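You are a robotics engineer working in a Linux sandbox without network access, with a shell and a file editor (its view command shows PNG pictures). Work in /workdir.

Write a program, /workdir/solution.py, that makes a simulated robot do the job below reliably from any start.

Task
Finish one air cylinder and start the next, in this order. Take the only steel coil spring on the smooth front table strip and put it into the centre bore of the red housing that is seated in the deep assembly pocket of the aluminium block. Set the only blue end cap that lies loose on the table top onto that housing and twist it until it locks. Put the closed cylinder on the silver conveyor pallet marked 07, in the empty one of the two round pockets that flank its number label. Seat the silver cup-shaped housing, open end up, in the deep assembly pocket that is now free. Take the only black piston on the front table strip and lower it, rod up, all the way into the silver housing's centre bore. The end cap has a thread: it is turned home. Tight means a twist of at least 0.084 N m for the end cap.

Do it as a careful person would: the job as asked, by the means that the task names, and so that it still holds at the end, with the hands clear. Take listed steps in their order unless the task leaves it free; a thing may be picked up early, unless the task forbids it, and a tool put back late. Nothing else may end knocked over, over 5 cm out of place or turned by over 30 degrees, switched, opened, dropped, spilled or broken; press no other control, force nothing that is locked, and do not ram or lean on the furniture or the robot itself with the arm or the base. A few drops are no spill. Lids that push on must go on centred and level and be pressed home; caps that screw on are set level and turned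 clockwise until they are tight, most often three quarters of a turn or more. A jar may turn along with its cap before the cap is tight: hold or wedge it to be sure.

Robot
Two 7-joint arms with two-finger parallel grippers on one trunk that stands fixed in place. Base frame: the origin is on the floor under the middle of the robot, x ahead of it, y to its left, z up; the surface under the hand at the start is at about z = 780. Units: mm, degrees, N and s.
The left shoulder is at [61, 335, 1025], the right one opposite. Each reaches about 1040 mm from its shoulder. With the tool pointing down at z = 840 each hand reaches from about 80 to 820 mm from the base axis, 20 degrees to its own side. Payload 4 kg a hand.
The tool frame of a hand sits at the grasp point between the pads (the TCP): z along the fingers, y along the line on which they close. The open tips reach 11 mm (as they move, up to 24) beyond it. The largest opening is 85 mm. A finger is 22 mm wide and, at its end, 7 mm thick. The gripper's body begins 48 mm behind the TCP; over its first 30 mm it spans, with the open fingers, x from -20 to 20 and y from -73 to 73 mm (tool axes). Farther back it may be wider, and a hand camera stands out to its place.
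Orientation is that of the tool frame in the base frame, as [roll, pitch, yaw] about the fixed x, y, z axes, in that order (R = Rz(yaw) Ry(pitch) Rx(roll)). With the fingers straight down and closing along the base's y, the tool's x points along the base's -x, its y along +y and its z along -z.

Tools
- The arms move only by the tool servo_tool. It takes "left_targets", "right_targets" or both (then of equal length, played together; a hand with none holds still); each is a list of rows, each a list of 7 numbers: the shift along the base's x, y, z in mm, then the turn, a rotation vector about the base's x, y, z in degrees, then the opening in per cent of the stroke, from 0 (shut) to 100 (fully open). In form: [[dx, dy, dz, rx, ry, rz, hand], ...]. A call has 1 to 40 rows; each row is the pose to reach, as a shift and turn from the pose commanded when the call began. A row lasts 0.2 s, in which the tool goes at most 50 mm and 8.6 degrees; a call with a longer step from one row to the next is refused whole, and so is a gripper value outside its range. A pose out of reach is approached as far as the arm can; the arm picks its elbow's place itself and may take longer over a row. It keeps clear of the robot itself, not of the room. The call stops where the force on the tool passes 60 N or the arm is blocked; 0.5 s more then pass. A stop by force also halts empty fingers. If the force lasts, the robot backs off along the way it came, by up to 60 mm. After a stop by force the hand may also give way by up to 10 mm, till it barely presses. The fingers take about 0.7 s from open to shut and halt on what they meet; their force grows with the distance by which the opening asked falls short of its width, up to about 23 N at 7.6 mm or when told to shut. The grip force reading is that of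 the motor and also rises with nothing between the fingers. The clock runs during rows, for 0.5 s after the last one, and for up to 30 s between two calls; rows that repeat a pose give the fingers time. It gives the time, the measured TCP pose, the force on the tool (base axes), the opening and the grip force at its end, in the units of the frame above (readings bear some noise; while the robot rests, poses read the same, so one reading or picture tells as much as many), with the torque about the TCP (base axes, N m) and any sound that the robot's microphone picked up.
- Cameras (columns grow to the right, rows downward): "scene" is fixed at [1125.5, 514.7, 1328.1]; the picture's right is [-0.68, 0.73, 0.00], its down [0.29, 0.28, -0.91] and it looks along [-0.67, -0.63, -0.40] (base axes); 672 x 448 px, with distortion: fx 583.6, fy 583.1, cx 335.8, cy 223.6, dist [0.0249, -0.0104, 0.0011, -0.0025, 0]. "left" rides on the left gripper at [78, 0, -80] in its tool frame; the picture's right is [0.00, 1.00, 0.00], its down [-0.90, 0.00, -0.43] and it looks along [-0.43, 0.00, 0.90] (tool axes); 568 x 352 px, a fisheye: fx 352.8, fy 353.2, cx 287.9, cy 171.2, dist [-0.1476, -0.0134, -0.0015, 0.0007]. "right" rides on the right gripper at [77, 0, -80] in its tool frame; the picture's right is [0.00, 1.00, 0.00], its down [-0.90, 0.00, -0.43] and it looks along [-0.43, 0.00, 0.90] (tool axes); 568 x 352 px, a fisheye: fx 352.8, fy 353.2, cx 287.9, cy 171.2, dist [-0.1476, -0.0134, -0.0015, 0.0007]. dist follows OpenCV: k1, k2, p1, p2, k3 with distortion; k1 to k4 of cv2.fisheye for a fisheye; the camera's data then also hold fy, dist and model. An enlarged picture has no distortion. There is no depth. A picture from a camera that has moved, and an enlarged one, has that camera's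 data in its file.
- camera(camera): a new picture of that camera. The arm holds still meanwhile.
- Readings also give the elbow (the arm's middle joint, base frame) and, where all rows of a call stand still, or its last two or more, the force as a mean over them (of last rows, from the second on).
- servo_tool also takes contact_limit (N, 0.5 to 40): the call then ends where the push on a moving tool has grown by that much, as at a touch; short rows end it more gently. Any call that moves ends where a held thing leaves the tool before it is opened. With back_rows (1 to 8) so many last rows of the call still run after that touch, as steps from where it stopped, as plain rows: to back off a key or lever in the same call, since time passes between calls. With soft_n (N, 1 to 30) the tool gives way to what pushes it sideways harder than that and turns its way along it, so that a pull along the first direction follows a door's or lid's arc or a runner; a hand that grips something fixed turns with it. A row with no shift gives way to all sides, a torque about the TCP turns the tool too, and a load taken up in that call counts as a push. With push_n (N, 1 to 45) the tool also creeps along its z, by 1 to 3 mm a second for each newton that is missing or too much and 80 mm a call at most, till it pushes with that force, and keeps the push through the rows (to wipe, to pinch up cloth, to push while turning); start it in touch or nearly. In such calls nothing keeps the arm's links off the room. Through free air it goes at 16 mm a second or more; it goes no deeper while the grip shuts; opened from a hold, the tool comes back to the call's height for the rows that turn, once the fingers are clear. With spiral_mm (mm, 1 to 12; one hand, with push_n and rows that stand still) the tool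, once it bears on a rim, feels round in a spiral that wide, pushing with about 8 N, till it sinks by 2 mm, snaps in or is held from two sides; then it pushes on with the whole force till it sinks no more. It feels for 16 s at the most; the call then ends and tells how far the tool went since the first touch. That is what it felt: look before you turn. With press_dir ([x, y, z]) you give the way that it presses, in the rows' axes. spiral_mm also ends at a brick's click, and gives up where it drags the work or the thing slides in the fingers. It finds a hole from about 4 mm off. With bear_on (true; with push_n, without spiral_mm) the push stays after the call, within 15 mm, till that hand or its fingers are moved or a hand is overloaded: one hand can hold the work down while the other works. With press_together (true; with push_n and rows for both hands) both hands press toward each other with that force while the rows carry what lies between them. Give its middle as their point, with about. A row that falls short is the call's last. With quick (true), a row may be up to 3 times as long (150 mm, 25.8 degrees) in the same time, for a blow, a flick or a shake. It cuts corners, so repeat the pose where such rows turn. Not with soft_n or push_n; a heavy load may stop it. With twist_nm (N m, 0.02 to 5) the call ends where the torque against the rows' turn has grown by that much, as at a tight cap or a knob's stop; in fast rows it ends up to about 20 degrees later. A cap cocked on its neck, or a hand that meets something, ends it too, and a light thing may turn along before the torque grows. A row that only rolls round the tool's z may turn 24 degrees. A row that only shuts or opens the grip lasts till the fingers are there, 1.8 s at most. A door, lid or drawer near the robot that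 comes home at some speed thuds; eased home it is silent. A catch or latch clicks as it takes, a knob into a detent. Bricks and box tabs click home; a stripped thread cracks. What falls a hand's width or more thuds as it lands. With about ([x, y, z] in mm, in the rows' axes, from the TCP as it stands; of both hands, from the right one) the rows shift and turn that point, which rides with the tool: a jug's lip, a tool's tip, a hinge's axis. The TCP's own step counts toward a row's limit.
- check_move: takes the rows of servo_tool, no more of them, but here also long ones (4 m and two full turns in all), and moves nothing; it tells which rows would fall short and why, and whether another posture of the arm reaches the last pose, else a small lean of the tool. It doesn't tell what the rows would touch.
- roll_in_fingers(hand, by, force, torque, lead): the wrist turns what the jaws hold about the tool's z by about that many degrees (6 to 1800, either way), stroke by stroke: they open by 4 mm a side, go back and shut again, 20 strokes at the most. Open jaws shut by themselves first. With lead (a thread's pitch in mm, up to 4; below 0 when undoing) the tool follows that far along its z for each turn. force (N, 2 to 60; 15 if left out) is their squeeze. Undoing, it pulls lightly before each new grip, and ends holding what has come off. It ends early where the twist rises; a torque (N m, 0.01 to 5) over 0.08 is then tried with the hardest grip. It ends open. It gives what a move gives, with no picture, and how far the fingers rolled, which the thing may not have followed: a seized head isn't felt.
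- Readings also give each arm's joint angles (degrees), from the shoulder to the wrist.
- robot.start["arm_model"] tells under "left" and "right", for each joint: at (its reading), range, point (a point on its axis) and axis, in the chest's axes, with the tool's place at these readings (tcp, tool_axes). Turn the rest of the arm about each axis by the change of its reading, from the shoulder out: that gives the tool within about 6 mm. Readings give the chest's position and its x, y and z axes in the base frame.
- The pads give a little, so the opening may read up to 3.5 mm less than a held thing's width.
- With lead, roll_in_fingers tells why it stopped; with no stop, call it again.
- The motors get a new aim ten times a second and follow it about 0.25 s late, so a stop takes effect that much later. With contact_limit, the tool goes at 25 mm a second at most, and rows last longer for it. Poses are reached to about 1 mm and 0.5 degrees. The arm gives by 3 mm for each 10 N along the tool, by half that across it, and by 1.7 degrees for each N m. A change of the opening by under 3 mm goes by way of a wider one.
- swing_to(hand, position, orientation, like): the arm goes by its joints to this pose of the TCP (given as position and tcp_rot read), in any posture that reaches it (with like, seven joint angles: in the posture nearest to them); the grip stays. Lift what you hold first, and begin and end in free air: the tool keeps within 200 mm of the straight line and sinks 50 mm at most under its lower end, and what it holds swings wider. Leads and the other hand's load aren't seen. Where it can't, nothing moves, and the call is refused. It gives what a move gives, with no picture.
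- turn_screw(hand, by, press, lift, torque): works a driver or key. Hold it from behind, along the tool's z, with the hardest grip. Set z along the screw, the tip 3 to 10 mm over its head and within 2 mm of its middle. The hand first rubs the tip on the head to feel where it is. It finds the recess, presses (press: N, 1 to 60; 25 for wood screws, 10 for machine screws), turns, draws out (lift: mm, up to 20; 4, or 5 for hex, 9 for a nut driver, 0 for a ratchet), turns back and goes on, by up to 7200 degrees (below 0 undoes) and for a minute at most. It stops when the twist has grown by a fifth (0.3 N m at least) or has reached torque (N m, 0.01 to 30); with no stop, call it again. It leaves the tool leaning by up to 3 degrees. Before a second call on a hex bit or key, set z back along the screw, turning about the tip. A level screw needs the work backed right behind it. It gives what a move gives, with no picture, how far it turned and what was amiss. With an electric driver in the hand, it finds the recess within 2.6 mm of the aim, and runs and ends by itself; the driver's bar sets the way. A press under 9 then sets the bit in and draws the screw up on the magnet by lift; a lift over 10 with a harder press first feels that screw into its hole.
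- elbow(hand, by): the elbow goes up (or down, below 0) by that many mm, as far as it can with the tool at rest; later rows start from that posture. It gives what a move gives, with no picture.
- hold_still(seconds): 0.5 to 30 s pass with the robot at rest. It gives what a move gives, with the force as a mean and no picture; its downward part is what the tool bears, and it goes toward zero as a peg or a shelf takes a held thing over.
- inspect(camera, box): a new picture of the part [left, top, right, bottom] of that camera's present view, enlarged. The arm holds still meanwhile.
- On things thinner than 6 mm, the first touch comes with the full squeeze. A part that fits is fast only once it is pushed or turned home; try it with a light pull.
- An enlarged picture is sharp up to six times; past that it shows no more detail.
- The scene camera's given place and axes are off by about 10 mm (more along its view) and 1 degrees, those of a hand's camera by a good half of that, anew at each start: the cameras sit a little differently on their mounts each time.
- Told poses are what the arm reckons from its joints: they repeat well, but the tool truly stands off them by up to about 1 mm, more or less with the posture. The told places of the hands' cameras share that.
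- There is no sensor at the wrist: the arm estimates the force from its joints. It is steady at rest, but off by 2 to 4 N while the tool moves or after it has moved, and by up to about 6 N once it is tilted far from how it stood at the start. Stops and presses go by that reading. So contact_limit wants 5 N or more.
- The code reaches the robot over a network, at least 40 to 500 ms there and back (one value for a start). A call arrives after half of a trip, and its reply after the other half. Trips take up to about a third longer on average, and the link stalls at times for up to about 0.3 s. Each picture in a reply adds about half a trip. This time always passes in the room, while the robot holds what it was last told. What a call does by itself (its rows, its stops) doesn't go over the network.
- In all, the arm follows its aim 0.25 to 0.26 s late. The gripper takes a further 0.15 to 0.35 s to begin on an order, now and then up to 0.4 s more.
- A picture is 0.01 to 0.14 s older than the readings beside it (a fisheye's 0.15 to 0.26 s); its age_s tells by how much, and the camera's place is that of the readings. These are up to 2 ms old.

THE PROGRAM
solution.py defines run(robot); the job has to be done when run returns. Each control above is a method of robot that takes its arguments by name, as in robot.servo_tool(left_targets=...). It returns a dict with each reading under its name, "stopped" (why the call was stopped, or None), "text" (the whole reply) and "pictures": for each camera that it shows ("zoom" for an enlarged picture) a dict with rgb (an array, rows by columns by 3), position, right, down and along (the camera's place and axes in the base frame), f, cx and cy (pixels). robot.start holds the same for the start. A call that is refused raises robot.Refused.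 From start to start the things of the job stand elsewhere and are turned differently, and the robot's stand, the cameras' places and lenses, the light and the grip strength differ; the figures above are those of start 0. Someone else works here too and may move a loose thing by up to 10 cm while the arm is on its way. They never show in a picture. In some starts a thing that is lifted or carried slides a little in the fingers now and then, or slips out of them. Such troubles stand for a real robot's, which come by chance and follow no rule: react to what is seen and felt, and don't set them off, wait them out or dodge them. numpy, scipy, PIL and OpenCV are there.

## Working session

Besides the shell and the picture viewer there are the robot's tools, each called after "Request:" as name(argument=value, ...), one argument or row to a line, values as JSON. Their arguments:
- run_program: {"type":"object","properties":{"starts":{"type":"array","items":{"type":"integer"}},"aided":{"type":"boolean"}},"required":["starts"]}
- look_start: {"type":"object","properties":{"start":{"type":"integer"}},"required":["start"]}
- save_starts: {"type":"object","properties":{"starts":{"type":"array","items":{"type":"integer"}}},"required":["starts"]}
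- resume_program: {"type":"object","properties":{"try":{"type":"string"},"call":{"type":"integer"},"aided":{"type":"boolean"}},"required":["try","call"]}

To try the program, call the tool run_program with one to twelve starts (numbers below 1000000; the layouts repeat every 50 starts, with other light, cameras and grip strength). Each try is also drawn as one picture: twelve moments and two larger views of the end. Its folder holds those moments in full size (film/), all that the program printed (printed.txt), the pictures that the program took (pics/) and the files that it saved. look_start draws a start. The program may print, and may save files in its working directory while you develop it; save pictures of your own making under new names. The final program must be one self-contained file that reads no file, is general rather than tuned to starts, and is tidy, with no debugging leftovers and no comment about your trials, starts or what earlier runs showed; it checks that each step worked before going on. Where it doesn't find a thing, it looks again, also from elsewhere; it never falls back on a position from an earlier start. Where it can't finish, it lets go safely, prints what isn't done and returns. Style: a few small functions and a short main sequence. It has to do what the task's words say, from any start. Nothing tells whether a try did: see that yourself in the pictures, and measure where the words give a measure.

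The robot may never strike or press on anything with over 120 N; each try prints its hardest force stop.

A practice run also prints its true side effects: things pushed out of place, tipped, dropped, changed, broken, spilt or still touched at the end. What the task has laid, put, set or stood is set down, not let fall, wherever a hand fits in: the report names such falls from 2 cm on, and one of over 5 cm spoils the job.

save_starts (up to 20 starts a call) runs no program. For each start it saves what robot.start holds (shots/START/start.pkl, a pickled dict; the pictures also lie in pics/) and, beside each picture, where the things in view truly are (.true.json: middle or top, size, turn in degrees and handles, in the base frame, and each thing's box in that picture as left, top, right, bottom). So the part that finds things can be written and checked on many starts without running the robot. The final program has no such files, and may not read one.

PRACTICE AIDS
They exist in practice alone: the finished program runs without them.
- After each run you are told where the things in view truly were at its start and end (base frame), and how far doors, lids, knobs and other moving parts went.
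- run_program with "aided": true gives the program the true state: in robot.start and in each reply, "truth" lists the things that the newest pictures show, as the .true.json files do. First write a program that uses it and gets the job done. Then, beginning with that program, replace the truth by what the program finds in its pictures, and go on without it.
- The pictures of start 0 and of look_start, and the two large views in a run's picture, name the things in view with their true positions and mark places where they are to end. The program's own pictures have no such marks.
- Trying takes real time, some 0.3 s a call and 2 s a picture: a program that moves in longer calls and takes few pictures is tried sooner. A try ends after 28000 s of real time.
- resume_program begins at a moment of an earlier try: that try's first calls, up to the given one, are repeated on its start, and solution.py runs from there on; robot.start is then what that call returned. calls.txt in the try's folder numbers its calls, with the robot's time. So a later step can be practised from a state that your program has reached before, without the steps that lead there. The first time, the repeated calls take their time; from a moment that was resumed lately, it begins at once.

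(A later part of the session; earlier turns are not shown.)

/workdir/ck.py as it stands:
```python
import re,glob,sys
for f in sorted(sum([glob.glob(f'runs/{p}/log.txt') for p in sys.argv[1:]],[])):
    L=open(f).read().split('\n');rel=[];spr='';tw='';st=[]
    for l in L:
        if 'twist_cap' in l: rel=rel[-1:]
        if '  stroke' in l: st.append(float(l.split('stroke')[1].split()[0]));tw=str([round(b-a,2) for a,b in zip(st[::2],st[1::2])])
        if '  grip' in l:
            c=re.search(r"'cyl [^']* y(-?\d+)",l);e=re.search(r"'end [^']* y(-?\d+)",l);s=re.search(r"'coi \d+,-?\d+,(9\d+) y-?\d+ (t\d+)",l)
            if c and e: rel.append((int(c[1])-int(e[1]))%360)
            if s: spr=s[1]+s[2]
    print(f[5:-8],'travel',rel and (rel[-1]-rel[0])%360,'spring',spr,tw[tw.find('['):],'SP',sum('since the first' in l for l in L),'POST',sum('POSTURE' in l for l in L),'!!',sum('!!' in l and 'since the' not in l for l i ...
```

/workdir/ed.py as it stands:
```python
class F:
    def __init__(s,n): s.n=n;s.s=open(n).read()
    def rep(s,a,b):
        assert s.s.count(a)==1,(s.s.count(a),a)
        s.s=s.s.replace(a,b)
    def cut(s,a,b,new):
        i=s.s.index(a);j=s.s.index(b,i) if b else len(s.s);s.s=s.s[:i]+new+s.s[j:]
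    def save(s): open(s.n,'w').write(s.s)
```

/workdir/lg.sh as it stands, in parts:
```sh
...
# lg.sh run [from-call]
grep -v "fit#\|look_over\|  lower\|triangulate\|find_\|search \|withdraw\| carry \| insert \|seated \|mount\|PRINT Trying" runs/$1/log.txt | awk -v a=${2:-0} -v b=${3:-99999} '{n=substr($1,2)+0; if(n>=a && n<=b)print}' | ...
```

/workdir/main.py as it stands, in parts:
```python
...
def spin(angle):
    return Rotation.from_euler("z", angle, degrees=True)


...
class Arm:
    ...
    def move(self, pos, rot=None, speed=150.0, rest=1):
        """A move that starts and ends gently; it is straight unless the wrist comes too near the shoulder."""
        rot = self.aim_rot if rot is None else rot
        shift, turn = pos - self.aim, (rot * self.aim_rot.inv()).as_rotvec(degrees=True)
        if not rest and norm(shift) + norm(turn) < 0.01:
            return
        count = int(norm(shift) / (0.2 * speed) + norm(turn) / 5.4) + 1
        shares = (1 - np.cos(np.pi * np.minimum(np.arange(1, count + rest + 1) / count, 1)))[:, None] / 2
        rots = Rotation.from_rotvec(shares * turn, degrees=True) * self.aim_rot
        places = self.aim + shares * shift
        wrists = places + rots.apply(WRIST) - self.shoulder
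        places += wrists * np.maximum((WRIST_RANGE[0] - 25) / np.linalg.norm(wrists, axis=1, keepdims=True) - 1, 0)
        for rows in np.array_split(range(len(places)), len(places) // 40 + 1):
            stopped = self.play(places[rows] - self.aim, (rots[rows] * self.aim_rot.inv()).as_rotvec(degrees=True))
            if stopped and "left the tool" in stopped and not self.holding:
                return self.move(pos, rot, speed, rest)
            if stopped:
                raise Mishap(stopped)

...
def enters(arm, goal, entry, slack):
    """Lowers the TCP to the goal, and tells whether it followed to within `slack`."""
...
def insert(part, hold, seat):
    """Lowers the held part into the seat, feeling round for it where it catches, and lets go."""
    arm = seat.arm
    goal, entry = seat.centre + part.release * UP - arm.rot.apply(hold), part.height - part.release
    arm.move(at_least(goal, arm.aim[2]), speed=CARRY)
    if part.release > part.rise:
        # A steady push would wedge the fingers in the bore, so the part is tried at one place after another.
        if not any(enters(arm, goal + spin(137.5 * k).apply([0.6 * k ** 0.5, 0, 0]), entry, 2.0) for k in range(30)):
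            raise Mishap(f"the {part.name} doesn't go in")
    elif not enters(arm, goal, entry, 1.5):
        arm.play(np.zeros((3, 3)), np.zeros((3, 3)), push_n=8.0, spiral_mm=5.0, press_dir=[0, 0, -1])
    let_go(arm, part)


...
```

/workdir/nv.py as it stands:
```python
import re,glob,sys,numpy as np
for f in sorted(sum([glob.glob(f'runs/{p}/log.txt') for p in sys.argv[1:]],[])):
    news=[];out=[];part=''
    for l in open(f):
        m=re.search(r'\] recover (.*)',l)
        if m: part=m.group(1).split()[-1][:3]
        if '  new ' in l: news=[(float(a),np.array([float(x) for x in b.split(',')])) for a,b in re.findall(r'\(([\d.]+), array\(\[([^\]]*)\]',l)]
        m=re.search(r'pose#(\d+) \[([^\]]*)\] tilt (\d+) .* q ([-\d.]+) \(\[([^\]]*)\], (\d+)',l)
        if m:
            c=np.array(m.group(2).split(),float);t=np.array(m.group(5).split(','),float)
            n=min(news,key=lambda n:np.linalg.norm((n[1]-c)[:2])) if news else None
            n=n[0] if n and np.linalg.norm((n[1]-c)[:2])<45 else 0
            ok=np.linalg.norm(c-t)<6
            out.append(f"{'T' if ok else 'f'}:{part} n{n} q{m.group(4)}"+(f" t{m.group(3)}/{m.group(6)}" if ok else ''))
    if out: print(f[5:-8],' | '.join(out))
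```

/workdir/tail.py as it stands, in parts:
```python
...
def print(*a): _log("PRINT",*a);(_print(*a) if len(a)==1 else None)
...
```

Request:
run_program(
  starts=[67,68,69,70,71,72,73,74,75,76,77,78],
  aided=true,
)

```text
start 67: the program ran to its end; ended at 819 s after 563 calls; force stops 0; side effects: none; picture: runs/061_start67/film.png
truly, at the start (base frame, mm): coil spring middle [470.0, -45.0, 788.0], turned 11.0 degrees; housing in block top [844.0, -152.0, 810.0], turned -90.0 degrees; cylinder housing middle [844.0, -152.0, 819.0], turned -40.0 degrees; rear right pocket of pallet seven top [832.0, 213.0, 936.0], turned -90.0 degrees; cylinder housing middle [465.0, -138.0, 792.0], turned 37.0 degrees; deep assembly pocket top [844.0, -152.0, 807.0], turned -90.0 degrees; piston middle [477.0, -249.0, 790.0], turned 53.0 degrees; housing silver top [465.0, -138.0, 783.0], turned -74.0 degrees
truly, at the end (base frame, mm): housing in block top [831.0, 213.0, 939.0], turned -75.0 degrees; cylinder housing middle [831.0, 213.0, 948.0], turned -25.0 degrees; rear right pocket of pallet seven top [832.0, 213.0, 936.0], turned -90.0 degrees; cylinder housing middle [845.0, -152.0, 819.0], turned 64.0 degrees; deep assembly pocket top [844.0, -152.0, 807.0], turned -90.0 degrees; piston middle [845.0, -152.0, 820.0], turned 85.0 degrees; housing silver top [845.0, -152.0, 810.0], turned -47.0 degrees; relay middle [592.0, -473.0, 791.0], turned -87.0 degrees; capacitor middle [592.0, -548.0, 796.0], turned -87.0 degrees; cylinder housing middle [713.0, 213.0, 948.0], turned -35.0 degrees; circuit board middle [605.0, -510.0, 783.0], turned -87.0 degrees; three-pole terminal block middle [624.0, -512.0, 791.0], turned -87.0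 degrees; conveyor pallet middle [765.0, 246.0, 922.0], turned -90.0 degrees; two-pole terminal block middle [630.0, -603.0, 787.0], turned -65.0 degrees; duct cover middle [797.0, -425.0, 809.0], turned -90.0 degrees; end cap middle [831.0, 213.0, 961.0], turned -131.0 degrees
truly, parts that move: conveyor clamp knob turns from 0 (shut) to 360 (open) degrees: 0 at the start, 0 to 0 on the way, 0 at the end; plate clamp knob turns from 0 (shut) to 360 (open) degrees: 0 at the start, 0 to 0 on the way, 0 at the end; spring slide slides from 0 (shut) to 80 (open) mm: 0 at the start, 0 to 0 on the way, 0 at the end; outer left cupboard door turns from 0 (shut) to 100 (open) degrees: 0 at the start, 0 to 0 on the way, 0 at the end

start 68: the program ran to its end; ended at 750 s after 516 calls; force stops 0; side effects: none; picture: runs/061_start68/film.png
truly, at the start (base frame, mm): coil spring middle [437.0, -50.0, 788.0], turned -90.0 degrees; housing in block top [794.0, -152.0, 810.0], turned -90.0 degrees; cylinder housing middle [794.0, -152.0, 819.0], turned -40.0 degrees; rear right pocket of pallet seven top [782.0, 213.0, 936.0], turned -90.0 degrees; cylinder housing middle [418.0, -153.0, 792.0], turned -158.0 degrees; deep assembly pocket top [794.0, -152.0, 807.0], turned -90.0 degrees; piston middle [414.0, -216.0, 790.0], turned 174.0 degrees; housing silver top [418.0, -153.0, 783.0], turned 91.0 degrees; cylinder housing middle [663.0, 213.0, 948.0], turned -35.0 degrees
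truly, at the end (base frame, mm): housing in block top [782.0, 213.0, 939.0], turned 70.0 degrees; cylinder housing middle [782.0, 213.0, 948.0], turned 120.0 degrees; rear right pocket of pallet seven top [782.0, 213.0, 936.0], turned -90.0 degrees; cylinder housing middle [795.0, -153.0, 819.0], turned -131.0 degrees; deep assembly pocket top [794.0, -152.0, 807.0], turned -90.0 degrees; piston middle [794.0, -153.0, 820.0], turned -132.0 degrees; housing silver top [795.0, -153.0, 810.0], turned 118.0 degrees; relay middle [542.0, -473.0, 791.0], turned -87.0 degrees; cylinder housing middle [663.0, 213.0, 948.0], turned -35.0 degrees; three-pole terminal block middle [574.0, -512.0, 791.0], turned -87.0 degrees; capacitor middle [542.0, -548.0, 796.0], turned -87.0 degrees; circuit board middle [555.0, -510.0, 783.0], turned -87.0 degrees; conveyor pallet middle [715.0, 246.0, 922.0], turned -90.0 degrees; two-pole terminal block middle [580.0, -603.0, 787.0], turned -65.0 degrees; duct cover middle [747.0, -425.0, 809.0], turned -90.0 degrees; end cap middle [782.0, 213.0, 961.0], turned 34.0 degrees
truly, parts that move: conveyor clamp knob turns from 0 (shut) to 360 (open) degrees: 0 at the start, 0 to 0 on the way, 0 at the end; spring slide slides from 0 (shut) to 80 (open) mm: 0 at the start, 0 to 0 on the way, 0 at the end; plate clamp knob turns from 0 (shut) to 360 (open) degrees: 0 at the start, 0 to 0 on the way, 0 at the end; outer left cupboard door turns from 0 (shut) to 100 (open) degrees: 0 at the start, 0 to 0 on the way, 0 at the end

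start 69: the program ran to its end; ended at 909 s after 556 calls; force stops 0; side effects: none; picture: runs/061_start69/film.png
truly, at the start (base frame, mm): coil spring middle [470.0, -35.0, 788.0], turned 142.0 degrees; housing in block top [844.0, -152.0, 810.0], turned -90.0 degrees; cylinder housing middle [844.0, -152.0, 819.0], turned -40.0 degrees; rear right pocket of pallet seven top [832.0, 213.0, 936.0], turned -90.0 degrees; cylinder housing middle [475.0, -135.0, 792.0], turned -99.0 degrees; deep assembly pocket top [844.0, -152.0, 807.0], turned -90.0 degrees; piston middle [482.0, -235.0, 790.0], turned 153.0 degrees; housing silver top [475.0, -135.0, 783.0], turned 150.0 degrees; cylinder housing middle [713.0, 213.0, 948.0], turned -35.0 degrees
truly, at the end (base frame, mm): cylinder housing middle [832.0, 213.0, 948.0], turned 94.0 degrees; cylinder housing middle [845.0, -152.0, 819.0], turned -72.0 degrees; deep assembly pocket top [844.0, -152.0, 807.0], turned -90.0 degrees; piston middle [845.0, -152.0, 820.0], turned -165.0 degrees; housing silver top [845.0, -152.0, 810.0], turned 177.0 degrees; relay middle [592.0, -473.0, 791.0], turned -87.0 degrees; capacitor middle [592.0, -548.0, 796.0], turned -87.0 degrees; cylinder housing middle [712.0, 213.0, 948.0], turned -35.0 degrees; circuit board middle [605.0, -510.0, 783.0], turned -87.0 degrees; three-pole terminal block middle [624.0, -512.0, 791.0], turned -87.0 degrees; conveyor pallet middle [765.0, 246.0, 922.0], turned -90.0 degrees; two-pole terminal block middle [630.0, -603.0, 787.0], turned -65.0 degrees; duct cover middle [797.0, -424.0, 809.0], turned -90.0 degrees; end cap middle [832.0, 213.0, 961.0], turned -14.0 degrees; plug-in relay middle [750.0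, -644.0, 803.0], turned -90.0 degrees; plug-in relay middle [652.0, -705.0, 789.0], turned -70.0 degrees
truly, parts that move: conveyor clamp knob turns from 0 (shut) to 360 (open) degrees: 0 at the start, 0 to 0 on the way, 0 at the end; plate clamp knob turns from 0 (shut) to 360 (open) degrees: 0 at the start, 0 to 0 on the way, 0 at the end; spring slide slides from 0 (shut) to 80 (open) mm: 0 at the start, 0 to 0 on the way, 0 at the end; outer left cupboard door turns from 0 (shut) to 100 (open) degrees: 0 at the start, 0 to 0 on the way, 0 at the end
Trying again: the fingers missed the spring.

start 70: the program ran to its end; ended at 854 s after 574 calls; force stops 0; side effects: none; picture: runs/061_start70/film.png
truly, at the start (base frame, mm): coil spring middle [412.0, -63.0, 788.0], turned 149.0 degrees; housing in block top [794.0, -152.0, 810.0], turned -90.0 degrees; cylinder housing middle [794.0, -152.0, 819.0], turned -40.0 degrees; rear right pocket of pallet seven top [782.0, 213.0, 936.0], turned -90.0 degrees; cylinder housing middle [405.0, -163.0, 792.0], turned -71.0 degrees; deep assembly pocket top [794.0, -152.0, 807.0], turned -90.0 degrees; piston middle [420.0, -250.0, 790.0], turned -90.0 degrees; housing silver top [405.0, -163.0, 783.0], turned 178.0 degrees; cylinder housing middle [663.0, 213.0, 948.0], turned -35.0 degrees; conveyor pallet middle [715.0, 246.0, 922.0], turned -90.0 degrees
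truly, at the end (base frame, mm): cylinder housing middle [782.0, 213.0, 948.0], turned 106.0 degrees; cylinder housing middle [794.0, -152.0, 819.0], turned -26.0 degrees; deep assembly pocket top [794.0, -152.0, 807.0], turned -90.0 degrees; piston middle [794.0, -153.0, 820.0], turned -21.0 degrees; housing silver top [794.0, -152.0, 810.0], turned -137.0 degrees; relay middle [542.0, -473.0, 791.0], turned -87.0 degrees; three-pole terminal block middle [574.0, -512.0, 791.0], turned -87.0 degrees; capacitor middle [542.0, -548.0, 796.0], turned -87.0 degrees; circuit board middle [555.0, -510.0, 783.0], turned -87.0 degrees; conveyor pallet middle [715.0, 246.0, 922.0], turned -90.0 degrees; two-pole terminal block middle [580.0, -603.0, 787.0], turned -65.0 degrees; duct cover middle [747.0, -425.0, 809.0], turned -90.0 degrees; end cap middle [782.0, 213.0, 961.0], turned 20.0 degrees; plug-in relay middle [700.0, -644.0, 803.0], turned -90.0 degrees; plug-in relay middle [602.0, -706.0, 789.0], turned -70.0 degrees; plug-in relay middle [700.0, -678.0, 803.0], turned -90.0 degrees
truly, parts that move: conveyor clamp knob turns from 0 (shut) to 360 (open) degrees: 0 at the start, 0 to 0 on the way, 0 at the end; spring slide slides from 0 (shut) to 80 (open) mm: 0 at the start, 0 to 0 on the way, 0 at the end; plate clamp knob turns from 0 (shut) to 360 (open) degrees: 0 at the start, 0 to 0 on the way, 0 at the end; outer left cupboard door turns from 0 (shut) to 100 (open) degrees: 0 at the start, 0 to 0 on the way, 0 at the end
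Trying again: stopped in row 13 (right hand): the held thing left the tool.

start 71: the program ran to its end; ended at 929 s after 561 calls; force stops 0; side effects: none; picture: runs/061_start71/film.png
truly, at the start (base frame, mm): coil spring middle [415.0, -96.0, 788.0], turned -69.0 degrees; housing in block top [794.0, -202.0, 810.0], turned -90.0 degrees; cylinder housing middle [794.0, -202.0, 819.0], turned -40.0 degrees; rear right pocket of pallet seven top [782.0, 163.0, 936.0], turned -90.0 degrees; cylinder housing middle [433.0, -200.0, 792.0], turned -51.0 degrees; deep assembly pocket top [794.0, -202.0, 807.0], turned -90.0 degrees; piston middle [433.0, -317.0, 790.0], turned -142.0 degrees; housing silver top [433.0, -200.0, 783.0], turned -162.0 degrees; cylinder housing middle [663.0, 163.0, 948.0], turned -35.0 degrees
truly, at the end (base frame, mm): housing in block top [782.0, 163.0, 939.0], turned 46.0 degrees; cylinder housing middle [782.0, 163.0, 948.0], turned 96.0 degrees; rear right pocket of pallet seven top [782.0, 163.0, 936.0], turned -90.0 degrees; cylinder housing middle [794.0, -202.0, 819.0], turned -27.0 degrees; deep assembly pocket top [794.0, -202.0, 807.0], turned -90.0 degrees; piston middle [795.0, -202.0, 820.0], turned -87.0 degrees; housing silver top [794.0, -202.0, 810.0], turned -138.0 degrees; relay middle [542.0, -523.0, 791.0], turned -87.0 degrees; three-pole terminal block middle [574.0, -562.0, 791.0], turned -87.0 degrees; cylinder housing middle [663.0, 163.0, 948.0], turned -35.0 degrees; circuit board middle [555.0, -560.0, 783.0], turned -87.0 degrees; capacitor middle [542.0, -598.0, 796.0], turned -87.0 degrees; conveyor pallet middle [715.0, 196.0, 922.0], turned -90.0 degrees; duct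 cover middle [747.0, -475.0, 809.0], turned -90.0 degrees; two-pole terminal block middle [580.0, -653.0, 787.0], turned -65.0 degrees; end cap middle [782.0, 163.0, 961.0], turned 9.0 degrees
truly, parts that move: conveyor clamp knob turns from 0 (shut) to 360 (open) degrees: 0 at the start, 0 to 0 on the way, 0 at the end; plate clamp knob turns from 0 (shut) to 360 (open) degrees: 0 at the start, 0 to 0 on the way, 0 at the end; spring slide slides from 0 (shut) to 80 (open) mm: 0 at the start, 0 to 0 on the way, 0 at the end; outer left cupboard door turns from 0 (shut) to 100 (open) degrees: 0 at the start, 0 to 0 on the way, 0 at the end
Trying again: stopped in row 5 (right hand): the held thing left the tool.

start 72: the program ran to its end; ended at 1039 s after 663 calls; force stops 0; side effects: none; picture: runs/061_start72/film.png
truly, at the start (base frame, mm): coil spring middle [420.0, -30.0, 788.0], turned -90.0 degrees; housing in block top [794.0, -152.0, 810.0], turned -90.0 degrees; cylinder housing middle [794.0, -152.0, 819.0], turned -40.0 degrees; rear right pocket of pallet seven top [782.0, 213.0, 936.0], turned -90.0 degrees; cylinder housing middle [404.0, -143.0, 792.0], turned -132.0 degrees; deep assembly pocket top [794.0, -152.0, 807.0], turned -90.0 degrees; piston middle [401.0, -199.0, 790.0], turned -98.0 degrees; housing silver top [404.0, -143.0, 783.0], turned 117.0 degrees; cylinder housing middle [663.0, 213.0, 948.0], turned -35.0 degrees; conveyor pallet middle [715.0, 246.0, 922.0], turned -90.0 degrees
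truly, at the end (base frame, mm): housing in block top [780.0, 213.0, 939.0], turned 56.0 degrees; cylinder housing middle [780.0, 213.0, 948.0], turned 106.0 degrees; rear right pocket of pallet seven top [780.0, 212.0, 936.0], turned -90.0 degrees; cylinder housing middle [794.0, -152.0, 819.0], turned -107.0 degrees; deep assembly pocket top [794.0, -152.0, 807.0], turned -90.0 degrees; piston middle [794.0, -153.0, 820.0], turned -29.0 degrees; housing silver top [794.0, -152.0, 810.0], turned 142.0 degrees; cylinder housing middle [661.0, 214.0, 948.0], turned -36.0 degrees; relay middle [542.0, -473.0, 791.0], turned -87.0 degrees; three-pole terminal block middle [574.0, -512.0, 791.0], turned -87.0 degrees; capacitor middle [542.0, -548.0, 796.0], turned -87.0 degrees; circuit board middle [555.0, -510.0, 783.0], turned -87.0 degrees; conveyor pallet middle [713.0, 246.0, 922.0], turned -90.0 degrees; two-pole terminal block middle [580.0, -603.0, 787.0], turned -65.0 degrees; duct cover middle [747.0, -424.0, 809.0], turned -90.0 degrees; end cap middle [780.0, 213.0, 961.0], turned 19.0 degrees
truly, parts that move: conveyor clamp knob turns from 0 (shut) to 360 (open) degrees: 0 at the start, 0 to 0 on the way, 0 at the end; spring slide slides from 0 (shut) to 80 (open) mm: 0 at the start, 0 to 0 on the way, 0 at the end; plate clamp knob turns from 0 (shut) to 360 (open) degrees: 0 at the start, 0 to 0 on the way, 0 at the end; outer left cupboard door turns from 0 (shut) to 100 (open) degrees: 0 at the start, 0 to 0 on the way, 0 at the end
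Trying again: stopped in row 13 (right hand): the held thing left the tool.
Trying again: stopped in row 11 (right hand): the held thing left the tool.

start 73: the program ran to its end; ended at 879 s after 511 calls; force stops 0; side effects: none; picture: runs/061_start73/film.png
truly, at the start (base frame, mm): coil spring middle [430.0, -68.0, 788.0], turned 163.0 degrees; housing in block top [794.0, -152.0, 810.0], turned -90.0 degrees; cylinder housing middle [794.0, -152.0, 819.0], turned -40.0 degrees; rear right pocket of pallet seven top [782.0, 213.0, 936.0], turned -90.0 degrees; cylinder housing middle [415.0, -146.0, 792.0], turned 66.0 degrees; deep assembly pocket top [794.0, -152.0, 807.0], turned -90.0 degrees; piston middle [404.0, -213.0, 790.0], turned -168.0 degrees; housing silver top [415.0, -146.0, 783.0], turned -45.0 degrees; cylinder housing middle [663.0, 213.0, 948.0], turned -35.0 degrees
truly, at the end (base frame, mm): housing in block top [782.0, 214.0, 939.0], turned 64.0 degrees; cylinder housing middle [782.0, 214.0, 948.0], turned 114.0 degrees; rear right pocket of pallet seven top [782.0, 213.0, 936.0], turned -90.0 degrees; cylinder housing middle [795.0, -151.0, 819.0], turned 91.0 degrees; deep assembly pocket top [794.0, -152.0, 807.0], turned -90.0 degrees; piston middle [795.0, -152.0, 820.0], turned -125.0 degrees; housing silver top [795.0, -151.0, 810.0], turned -20.0 degrees; cylinder housing middle [663.0, 213.0, 948.0], turned -35.0 degrees; relay middle [542.0, -473.0, 791.0], turned -87.0 degrees; three-pole terminal block middle [574.0, -512.0, 791.0], turned -87.0 degrees; capacitor middle [542.0, -548.0, 796.0], turned -87.0 degrees; circuit board middle [555.0, -510.0, 783.0], turned -87.0 degrees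; conveyor pallet middle [715.0, 246.0, 922.0], turned -90.0 degrees; two-pole terminal block middle [580.0, -603.0, 787.0], turned -65.0 degrees; duct cover middle [747.0, -424.0, 809.0], turned -90.0 degrees; end cap middle [782.0, 214.0, 961.0], turned 26.0 degrees
truly, parts that move: conveyor clamp knob turns from 0 (shut) to 360 (open) degrees: 0 at the start, 0 to 0 on the way, 0 at the end; spring slide slides from 0 (shut) to 80 (open) mm: 0 at the start, 0 to 0 on the way, 0 at the end; plate clamp knob turns from 0 (shut) to 360 (open) degrees: 0 at the start, 0 to 0 on the way, 0 at the end; outer left cupboard door turns from 0 (shut) to 100 (open) degrees: 0 at the start, 0 to 0 on the way, 0 at the end

start 74: the program ran to its end; ended at 727 s after 505 calls; force stops 0; side effects: none; picture: runs/061_start74/film.png
truly, at the start (base frame, mm): coil spring middle [440.0, -99.0, 788.0], turned 175.0 degrees; housing in block top [794.0, -202.0, 810.0], turned -90.0 degrees; cylinder housing middle [794.0, -202.0, 819.0], turned -40.0 degrees; rear right pocket of pallet seven top [782.0, 163.0, 936.0], turned -90.0 degrees; cylinder housing middle [424.0, -218.0, 792.0], turned 17.0 degrees; deep assembly pocket top [794.0, -202.0, 807.0], turned -90.0 degrees; piston middle [428.0, -268.0, 790.0], turned -163.0 degrees; housing silver top [424.0, -218.0, 783.0], turned -94.0 degrees; cylinder housing middle [663.0, 163.0, 948.0], turned -35.0 degrees; conveyor pallet middle [715.0, 196.0, 922.0], turned -90.0 degrees
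truly, at the end (base frame, mm): housing in block top [782.0, 163.0, 939.0], turned 44.0 degrees; cylinder housing middle [782.0, 163.0, 948.0], turned 94.0 degrees; rear right pocket of pallet seven top [782.0, 163.0, 936.0], turned -90.0 degrees; cylinder housing middle [794.0, -202.0, 819.0], turned 60.0 degrees; deep assembly pocket top [794.0, -202.0, 807.0], turned -90.0 degrees; piston middle [793.0, -202.0, 820.0], turned -99.0 degrees; housing silver top [794.0, -202.0, 810.0], turned -51.0 degrees; relay middle [542.0, -523.0, 791.0], turned -87.0 degrees; three-pole terminal block middle [574.0, -562.0, 791.0], turned -87.0 degrees; circuit board middle [555.0, -560.0, 783.0], turned -87.0 degrees; cylinder housing middle [663.0, 163.0, 948.0], turned -35.0 degrees; capacitor middle [542.0, -598.0, 796.0], turned -87.0 degrees; conveyor pallet middle [715.0, 196.0, 922.0], turned -90.0 degrees; duct cover middle [747.0, -475.0, 809.0], turned -90.0 degrees; two-pole terminal block middle [580.0, -653.0, 787.0], turned -65.0 degrees; end cap middle [782.0, 163.0, 961.0], turned 6.0 degrees
truly, parts that move: conveyor clamp knob turns from 0 (shut) to 360 (open) degrees: 0 at the start, 0 to 0 on the way, 0 at the end; plate clamp knob turns from 0 (shut) to 360 (open) degrees: 0 at the start, 0 to 0 on the way, 0 at the end; spring slide slides from 0 (shut) to 80 (open) mm: 0 at the start, 0 to 0 on the way, 0 at the end; outer left cupboard door turns from 0 (shut) to 100 (open) degrees: 0 at the start, 0 to 0 on the way, 0 at the end

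start 75: the program ran to its end; ended at 738 s after 502 calls; force stops 0; side effects: none; picture: runs/061_start75/film.png
truly, at the start (base frame, mm): coil spring middle [485.0, -50.0, 788.0], turned -90.0 degrees; housing in block top [844.0, -152.0, 810.0], turned -90.0 degrees; cylinder housing middle [844.0, -152.0, 819.0], turned -40.0 degrees; rear right pocket of pallet seven top [832.0, 213.0, 936.0], turned -90.0 degrees; cylinder housing middle [485.0, -150.0, 792.0], turned -90.0 degrees; deep assembly pocket top [844.0, -152.0, 807.0], turned -90.0 degrees; piston middle [477.0, -227.0, 790.0], turned 75.0 degrees; housing silver top [485.0, -150.0, 783.0], turned 159.0 degrees; cylinder housing middle [713.0, 213.0, 948.0], turned -35.0 degrees; conveyor pallet middle [765.0, 246.0, 922.0], turned -90.0 degrees
truly, at the end (base frame, mm): housing in block top [832.0, 213.0, 939.0], turned 44.0 degrees; cylinder housing middle [832.0, 213.0, 948.0], turned 94.0 degrees; rear right pocket of pallet seven top [832.0, 213.0, 936.0], turned -90.0 degrees; cylinder housing middle [844.0, -151.0, 819.0], turned -60.0 degrees; deep assembly pocket top [844.0, -152.0, 807.0], turned -90.0 degrees; piston middle [845.0, -151.0, 820.0], turned 125.0 degrees; housing silver top [844.0, -151.0, 810.0], turned -171.0 degrees; relay middle [592.0, -473.0, 791.0], turned -87.0 degrees; capacitor middle [592.0, -548.0, 796.0], turned -87.0 degrees; cylinder housing middle [713.0, 213.0, 948.0], turned -35.0 degrees; circuit board middle [605.0, -510.0, 783.0], turned -87.0 degrees; three-pole terminal block middle [624.0, -512.0, 791.0], turned -87.0 degrees; conveyor pallet middle [765.0, 246.0, 922.0], turned -90.0 degrees; two-pole terminal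 block middle [630.0, -603.0, 787.0], turned -65.0 degrees; duct cover middle [797.0, -425.0, 809.0], turned -90.0 degrees; end cap middle [832.0, 213.0, 961.0], turned -13.0 degrees
truly, parts that move: conveyor clamp knob turns from 0 (shut) to 360 (open) degrees: 0 at the start, 0 to 0 on the way, 0 at the end; plate clamp knob turns from 0 (shut) to 360 (open) degrees: 0 at the start, 0 to 0 on the way, 0 at the end; spring slide slides from 0 (shut) to 80 (open) mm: 0 at the start, 0 to 0 on the way, 0 at the end; outer left cupboard door turns from 0 (shut) to 100 (open) degrees: 0 at the start, 0 to 0 on the way, 0 at the end

start 76: the program ran to its end; ended at 861 s after 528 calls; force stops 0; side effects: none; picture: runs/061_start76/film.png
truly, at the start (base frame, mm): coil spring middle [414.0, -60.0, 788.0], turned 12.0 degrees; housing in block top [794.0, -152.0, 810.0], turned -90.0 degrees; cylinder housing middle [794.0, -152.0, 819.0], turned -40.0 degrees; rear right pocket of pallet seven top [782.0, 213.0, 936.0], turned -90.0 degrees; cylinder housing middle [415.0, -159.0, 792.0], turned -144.0 degrees; deep assembly pocket top [794.0, -152.0, 807.0], turned -90.0 degrees; piston middle [413.0, -266.0, 790.0], turned -50.0 degrees; housing silver top [415.0, -159.0, 783.0], turned 105.0 degrees; cylinder housing middle [663.0, 213.0, 948.0], turned -35.0 degrees; conveyor pallet middle [715.0, 246.0, 922.0], turned -90.0 degrees
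truly, at the end (base frame, mm): housing in block top [782.0, 213.0, 939.0], turned 58.0 degrees; cylinder housing middle [782.0, 213.0, 948.0], turned 108.0 degrees; rear right pocket of pallet seven top [782.0, 213.0, 936.0], turned -90.0 degrees; cylinder housing middle [795.0, -152.0, 819.0], turned -116.0 degrees; deep assembly pocket top [794.0, -152.0, 807.0], turned -90.0 degrees; piston middle [795.0, -152.0, 820.0], turned 4.0 degrees; housing silver top [795.0, -152.0, 810.0], turned 133.0 degrees; relay middle [542.0, -473.0, 791.0], turned -87.0 degrees; cylinder housing middle [663.0, 213.0, 948.0], turned -35.0 degrees; three-pole terminal block middle [574.0, -512.0, 791.0], turned -87.0 degrees; capacitor middle [542.0, -548.0, 796.0], turned -87.0 degrees; circuit board middle [555.0, -510.0, 783.0], turned -87.0 degrees; conveyor pallet middle [715.0, 246.0, 922.0], turned -90.0 degrees; two-pole terminal block middle [580.0, -603.0, 787.0], turned -65.0 degrees; duct cover middle [747.0, -425.0, 809.0], turned -90.0 degrees; end cap middle [782.0, 213.0, 961.0], turned 20.0 degrees
truly, parts that move: conveyor clamp knob turns from 0 (shut) to 360 (open) degrees: 0 at the start, 0 to 0 on the way, 0 at the end; spring slide slides from 0 (shut) to 80 (open) mm: 0 at the start, 0 to 0 on the way, 0 at the end; plate clamp knob turns from 0 (shut) to 360 (open) degrees: 0 at the start, 0 to 0 on the way, 0 at the end

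start 77: the program ran to its end; ended at 1157 s after 696 calls; force stops 0; side effects: none; picture: runs/061_start77/film.png
truly, at the start (base frame, mm): coil spring middle [420.0, -68.0, 788.0], turned -90.0 degrees; housing in block top [794.0, -152.0, 810.0], turned -90.0 degrees; cylinder housing middle [794.0, -152.0, 819.0], turned -40.0 degrees; rear right pocket of pallet seven top [782.0, 213.0, 936.0], turned -90.0 degrees; cylinder housing middle [420.0, -168.0, 792.0], turned -90.0 degrees; deep assembly pocket top [794.0, -152.0, 807.0], turned -90.0 degrees; piston middle [437.0, -242.0, 790.0], turned -83.0 degrees; housing silver top [420.0, -168.0, 783.0], turned 159.0 degrees; cylinder housing middle [663.0, 213.0, 948.0], turned -35.0 degrees; conveyor pallet middle [715.0, 246.0, 922.0], turned -90.0 degrees; relay middle [542.0, -473.0, 791.0], turned -87.0 degrees; circuit board middle [555.0, -510.0, 783.0], turned -87.0 degrees; three-pole terminal block middle [574.0, -512.0, 791.0], turned -87.0 degrees; capacitor middle [542.0, -548.0, 796.0], turned -87.0 degrees; end cap middle [687.0, -220.0, 784.0], turned -90.0 degrees
truly, at the end (base frame, mm): housing in block top [783.0, 213.0, 939.0], turned 55.0 degrees; cylinder housing middle [783.0, 213.0, 948.0], turned 105.0 degrees; rear right pocket of pallet seven top [782.0, 213.0, 936.0], turned -90.0 degrees; cylinder housing middle [794.0, -152.0, 819.0], turned 114.0 degrees; deep assembly pocket top [794.0, -152.0, 807.0], turned -90.0 degrees; piston middle [793.0, -152.0, 820.0], turned -23.0 degrees; housing silver top [794.0, -152.0, 810.0], turned 3.0 degrees; cylinder housing middle [663.0, 213.0, 948.0], turned -35.0 degrees; relay middle [542.0,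 -473.0, 791.0], turned -87.0 degrees; three-pole terminal block middle [574.0, -512.0, 791.0], turned -87.0 degrees; capacitor middle [542.0, -548.0, 796.0], turned -87.0 degrees; circuit board middle [555.0, -510.0, 783.0], turned -87.0 degrees; conveyor pallet middle [715.0, 246.0, 922.0], turned -90.0 degrees; two-pole terminal block middle [580.0, -603.0, 787.0], turned -65.0 degrees; duct cover middle [747.0, -425.0, 809.0], turned -90.0 degrees; end cap middle [783.0, 213.0, 961.0], turned 20.0 degrees
truly, parts that move: conveyor clamp knob turns from 0 (shut) to 360 (open) degrees: 0 at the start, 0 to 0 on the way, 0 at the end; spring slide slides from 0 (shut) to 80 (open) mm: 0 at the start, 0 to 0 on the way, 0 at the end; plate clamp knob turns from 0 (shut) to 360 (open) degrees: 0 at the start, 0 to 0 on the way, 0 at the end; outer left cupboard door turns from 0 (shut) to 100 (open) degrees: 0 at the start, 0 to 0 on the way, 0 at the end
Trying again: stopped in row 18 (right hand): the held thing left the tool.
Trying again: stopped in row 8 (right hand): the held thing left the tool.

start 78: the program ran to its end; ended at 882 s after 626 calls; force stops 0; side effects: none; picture: runs/061_start78/film.png
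truly, at the start (base frame, mm): coil spring middle [416.0, -91.0, 788.0], turned 96.0 degrees; housing in block top [794.0, -202.0, 810.0], turned -90.0 degrees; cylinder housing middle [794.0, -202.0, 819.0], turned -40.0 degrees; rear right pocket of pallet seven top [782.0, 163.0, 936.0], turned -90.0 degrees; cylinder housing middle [426.0, -195.0, 792.0], turned 83.0 degrees; deep assembly pocket top [794.0, -202.0, 807.0], turned -90.0 degrees; piston middle [407.0, -278.0, 790.0], turned -59.0 degrees; housing silver top [426.0, -195.0, 783.0], turned -28.0 degrees; cylinder housing middle [663.0, 163.0, 948.0], turned -35.0 degrees
truly, at the end (base frame, mm): housing in block top [781.0, 163.0, 939.0], turned 42.0 degrees; cylinder housing middle [781.0, 163.0, 948.0], turned 92.0 degrees; rear right pocket of pallet seven top [782.0, 163.0, 936.0], turned -90.0 degrees; cylinder housing middle [795.0, -201.0, 819.0], turned 114.0 degrees; deep assembly pocket top [794.0, -202.0, 807.0], turned -90.0 degrees; piston middle [794.0, -202.0, 820.0], turned 5.0 degrees; housing silver top [795.0, -201.0, 810.0], turned 3.0 degrees; relay middle [542.0, -523.0, 791.0], turned -87.0 degrees; three-pole terminal block middle [574.0, -562.0, 791.0], turned -87.0 degrees; circuit board middle [555.0, -560.0, 783.0], turned -87.0 degrees; cylinder housing middle [663.0, 163.0, 948.0], turned -35.0 degrees; capacitor middle [542.0, -598.0, 796.0], turned -87.0 degrees; conveyor pallet middle [715.0, 196.0, 922.0], turned -90.0 degrees; duct cover middle [747.0, -475.0, 809.0], turned -90.0 degrees; two-pole terminal block middle [580.0, -653.0, 787.0], turned -65.0 degrees; end cap middle [781.0, 163.0, 961.0], turned 6.0 degrees
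truly, parts that move: conveyor clamp knob turns from 0 (shut) to 360 (open) degrees: 0 at the start, 0 to 0 on the way, 0 at the end; plate clamp knob turns from 0 (shut) to 360 (open) degrees: 0 at the start, 0 to 0 on the way, 0 at the end; spring slide slides from 0 (shut) to 80 (open) mm: 0 at the start, 0 to 0 on the way, 0 at the end
Trying again: the fingers missed the spring.
Trying again: the piston doesn't go in.
```

```bash
cd /workdir; python ck.py '061*'; python nv.py '061*' | cut -c1-250; grep -n "pick piston" runs/061_start78/log.txt | head -1; awk '/pick piston/{on=1} on' runs/061_start78/log.txt | sed -e 's/  */ /g' -e 's/; the commanded pose[^]]*//' | cut -c1-200
```

```text
061_start67 travel 59 spring 951t0 [-0.02, 0.11, 0.1, 0.05, 0.06, 0.11, 0.13] SP 0 POST 2 !! 1
061_start68 travel 60 spring 951t0 [0.0, 0.18, 0.17, 0.1, 0.08] SP 0 POST 2 !! 4
061_start69 travel 60 spring 951t0 [-0.01, 0.14, 0.13, 0.12, 0.1] SP 0 POST 2 !! 2
061_start70 travel 60 spring 951t0 [0.01, 0.12, 0.17, 0.16, 0.14] SP 1 POST 2 !! 4
061_start71 travel 59 spring 951t0 [0.08, 0.14, 0.14, 0.1, 0.17] SP 1 POST 1 !! 5
061_start72 travel 61 spring 951t180 [0.05, 0.17, 0.08, 0.16, 0.15] SP 1 POST 1 !! 6
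061_start73 travel 59 spring 951t0 [0.04, 0.14, 0.17, 0.2, 0.13] SP 2 POST 1 !! 4
061_start74 travel 60 spring  [0.03, 0.18, 0.15, 0.13, 0.11] SP 0 POST 1 !! 4
061_start75 travel 61 spring 951t0 [0.01, 0.11, 0.11, 0.08, 0.15] SP 1 POST 2 !! 3
061_start76 travel 58 spring 951t0 [0.03, 0.15, 0.18, 0.14, 0.11] SP 1 POST 2 !! 3
061_start77 travel 60 spring 951t0 [0.12, 0.13, 0.14, 0.14, 0.14] SP 2 POST 3 !! 6
061_start78 travel 60 spring 951t0 [-0.02, 0.19, 0.12, 0.16, 0.19] SP 1 POST 2 !! 5
061_start69 T:spr n0.44 q0.73 t5/0
061_start70 T:hou n0.66 q0.79 t2/0
061_start71 T:hou n0.57 q0.75 t2/0
061_start72 T:spr n0.56 q0.83 t0/180 | T:pis n0.65 q0.79 t1/0
061_start77 T:hou n0.51 q0.78 t16/16 | T:hou n0.57 q0.75 t2/0 | T:hou n0.58 q0.76 t1/0
061_start78 T:spr n0.52 q0.82 t2/0
118:[539 t756] pick piston right
[539 t756] pick piston right
[541 t760] lower (30.0,) True pos [ 404.7 -275.1 817.4] err [ 0. -0.1 -0.3] F [-0.8 -1.3 -0.3] w 17.6 ['pis 407,-278,790 y-59 t0']
[541 t760] reach_round [ 404.7 -275. 817.7] [180. -25. -51.] [ 404.7 -275.1 817.4]
[542 t761] grip (0.0,) pos [ 404.7 -275.1 817.4] err [ 0. -0.1 -0.3] F [-0.9 -1.2 -0.7] w 8.0 ['pis 407,-278,790 y-59 t0']
[542 t761] carry piston
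[545 t773] slide piston [-0.4 -0.6 0.2] tilt 0
[547 t774] fit#34 measure_seat/measure SILVER_RIM pic 547 [ 793.3 -202.6 831.8] d [-0.6 -0.5 -0.2] q 0.72
[547 t774] insert piston
[608 t851] PRINT Trying again: the piston doesn't go in.
[608 t851] withdraw right
[609 t852] grip (0.0,) pos [ 792.1 -201.3 867.3] err [0.1 0.5 3.1] F [-1.6 -1.9 4.9] w 7.6 ['cyl 794,-202,819 y114 t0', 'pis 796,-201,840 y8 t1']
[610 t854] !! ['stopped in row 4 (right hand): the force on the tool changed by as much as was asked; the '] [499.6, 419.7, 1079.7] [793.0, -200.8, 867.6] 
[610 t854] lower (84.21058734317887,) False pos [ 793. -200.8 867.6] err [0. 0. 0.] F [-0.5 -2.7 1.6] w 7.6 ['cyl 795,-201,819 y114 t0', 'pis 796,-201,841 y8 t1']
[611 t855] grip (15.6,) pos [ 791.6 -201.1 867. ] err [-1.4 -0.3 -0.6] F [ 0. -1.3 0.3] w 15.6 ['cyl 795,-201,819 y114 t0', 'pis 794,-202,820 y5 t0']
[620 t873] fit#35 whereabouts/measure BLACK_DISC pic 620 [ 793.6 -201.9 830.8] d [0.3 0.7 0. ] q 0.90
[620 t873] withdraw left
[620 t873] withdraw right
[621 t874] grip (15.6,) pos [ 750.5 -210. 895.7] err [ 0.1 0.4 -0.1] F [-0.2 -2.4 2.4] w 15.6 []
```

```bash
cd /workdir && grep "grip (23.5" runs/061_start74/log.txt | cut -c1-200; python - <<'E'
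import glob,re
for part in('spring','piston'):
    out=[]
    for f in sorted(glob.glob('runs/04[6-8]*/log.txt')+glob.glob('runs/0[56]*/log.txt')):
        n0=None
        for l in open(f):
            if not l.startswith('['): continue
            n=int(l[1:].split()[0])
            if 'insert '+part in l: n0=n
            elif n0 and ('  grip' in l): out.append((n-n0-3)//2);n0=None
    print(part,out)
E
```

```text
[112 t181]     grip (23.5,)  pos [ 789.4 -203.6  860.3] err [-0.4 -0.3  0.2] F [ 0.8 -0.4 -0.1] w 23.3 ['coi 794,-202,822 y-164 t0', 'cyl 794,-202,819 y-40 t0', 'pis 794,-202,820 y-90 t0']
spring [0, 0, 0, 0, 0, 0, 0, 0, 0, 0, 0, 0, 0, 0, 0, 0, 0, 0, 0, 0, 0, 0, 0, 0, 0, 0, 0, 0, 0, 0, 0, 0, 0, 0, 0, 0, 0, 0, 0, 0, 0, 0]
piston [1, 1, 1, 1, 1, 1, 1, 1, 1, 1, 1, 1, 1, 4, 14, 2, 1, 1, 1, 1, 2, 1, 1, 1, 1, 1, 1, 2, 1, 6, 2, 1, 1, 1, 1, 1, 3, 1, 2, 3, 29]
```

```bash
cd /workdir && awk '/pick silver/{on=1} /pick piston/{on=0} on' runs/061_start77/log.txt | grep -v "look_over\|reach_round\|withdraw\|  lower\| carry \| insert " | sed -e 's/  */ /g' -e 's/; the commanded pose[^]]*//' -e 's/ err \[[^]]*\]//' -e 's/\[[45][09][0-9.]*, 4[12][0-9.]*, 10[78][0-9.]*\]//' | cut -c1-210
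```

```text
[434 t675] pick silver housing right
[437 t681] grip (32.0,) pos [ 416.7 -167.7 819.9] F [-2. 1.2 1.2] w 40.0 ['cyl 420,-168,792 y-90 t0']
[440 t690] !! ['stopped in row 18 (right hand): the held thing left the tool]  [716.2, -163.9, 879.6] 
[440 t690] PRINT Trying again: stopped in row 18 (right hand): the held thing left the tool.
[441 t692] grip (32.0,) pos [ 715.9 -163.8 879.6] F [-1.5 1.1 1.5] w 32.4 []
[449 t708] fit#28 whereabouts/measure SILVER_RIM pic 449 [ 794. -152.9 830.9] d [-0.2 0.1 -1.8] q 0.19
[449 t708] recover silver housing
[481 t761] new [(0.53, array([ 421., -170., 795.])), (0.51, array([ 673., -228., 795.]))]
[495 t784] pose#0 [ 673. -231. 797.7] tilt 16 head 2 score 761.9 q 0.78 ([673.0, -230.0, 797.0], 16)
[495 t784] stand_up silver housing
[500 t807] grip (0.0,) pos [ 677.2 -230.9 816.5] F [-0.4 -0.5 0. ] w 40.0 ['cyl 673,-230,797 y152 t16']
[506 t823] grip (50.0,) pos [433. -62.9 812.3] F [-0.5 0. 0.6] w 50.0 ['cyl 434,-63,792 y125 t0']
[538 t875] new [(0.57, array([435., -62., 785.])), (0.52, array([ 421., -170., 795.]))]
[549 t889] pose#1 [434.2 -63.3 792.6] tilt 2 head 53 score 622.7 q 0.75 ([434.0, -63.0, 792.0], 0)
[551 t900] fit#29 whereabouts/measure SILVER_RIM pic 551 [433.9 -63.2 806. ] d [-0.3 0.1 0.9] q 0.67
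[551 t900] pick silver housing right
[554 t907] grip (32.0,) pos [430.6 -63.5 821.2] F [-1.2 0.1 1.3] w 39.6 ['cyl 434,-63,793 y125 t0']
[556 t910] !! ['stopped in row 8 (right hand): the held thing left the tool]  [461.5, -107.4, 850.7] 
[556 t910] PRINT Trying again: stopped in row 8 (right hand): the held thing left the tool.
[557 t912] grip (32.0,) pos [ 460.6 -105.9 850.6] F [-0.1 1.6 1.3] w 32.4 []
[560 t916] POSTURE right [-22. 0. -34. 106. 5. 50. -10.] [480.0, -261.8, 1080.3] [179.7, -25.0, 3.6]
[566 t928] fit#30 whereabouts/measure SILVER_RIM pic 566 [ 794.1 -153. 831.1] d [-0.2 -0. -1.6] q 0.18
[566 t928] recover silver housing
[598 t981] new [(0.58, array([437., -64., 785.])), (0.51, array([ 421., -170., 795.]))]
[611 t998] pose#2 [438.1 -66.7 792.6] tilt 1 head 138 score 757.3 q 0.76 ([438.0, -67.0, 792.0], 0)
[613 t1012] fit#31 whereabouts/measure SILVER_RIM pic 613 [438.1 -66.7 806.1] d [ 0. -0. 1.] q 0.69
[613 t1012] pick silver housing right
[616 t1019] grip (32.0,) pos [434.8 -68.1 821.5] F [-1. 0. 1.4] w 39.6 ['cyl 437,-66,793 y125 t0']
[619 t1029] slide silver housing [-1. 1.5 -1.3] tilt 0
[621 t1030] fit#32 measure_seat/measure POCKET pic 621 [ 794.4 -152.8 821.1] d [0.1 0.2 0.5] q 0.72
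[626 t1039] grip (56.0,) pos [ 791.2 -153.7 848.4] F [-1.2 0.4 0.3] w 56.0 ['cyl 794,-152,819 y114 t0']
[630 t1042] fit#33 whereabouts/measure SILVER_RIM pic 630 [ 793.4 -152.3 832.9] d [-1. 0.5 -0.2] q 0.68
[662 t1095] search right
[667 t1105] fit#34 put/search BLACK_DISC pic 667 [ 437.3 -241.2 801. ] d [-0.7 0.8 0. ] q 0.54
[669 t1108] fit#35 search/measure BLACK_DISC pic 669 [ 437.6 -242.5 801. ] d [ 0.3 -1.3 0. ] q 0.92
```

```bash
cd /workdir && python - <<'E'
from ed import F
f=F('main.py')
f.rep('''        if not any(enters(arm, goal + spin(137.5 * k).apply([0.6 * k ** 0.5, 0, 0]), entry, 2.0) for k in range(30)):
''','''        shifts = (spin(137.5 * k).apply([0.6 * np.sqrt(k % 30), 0, 0]) for k in range(90))
        if not any(enters(arm, goal + shift, entry, 2.0) for shift in shifts):
''')
f.rep('''            if stopped and "left the tool" in stopped and not self.holding:
''','''            if "left the tool" in stopped and not self.holding:
''')
f.save()
E
cp main.py main_v8.py; cp main.py solution.py; python -c "import solution"; grep -n "print(\|open(\|truth\|debug" solution.py
```

```text
850:            print(f"Trying again: {mishap}.")
890:            print(f"Trying again: {mishap}.")
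968:        print(f"Stopped: {reason}. Not done: {'; '.join(steps)}.")
```

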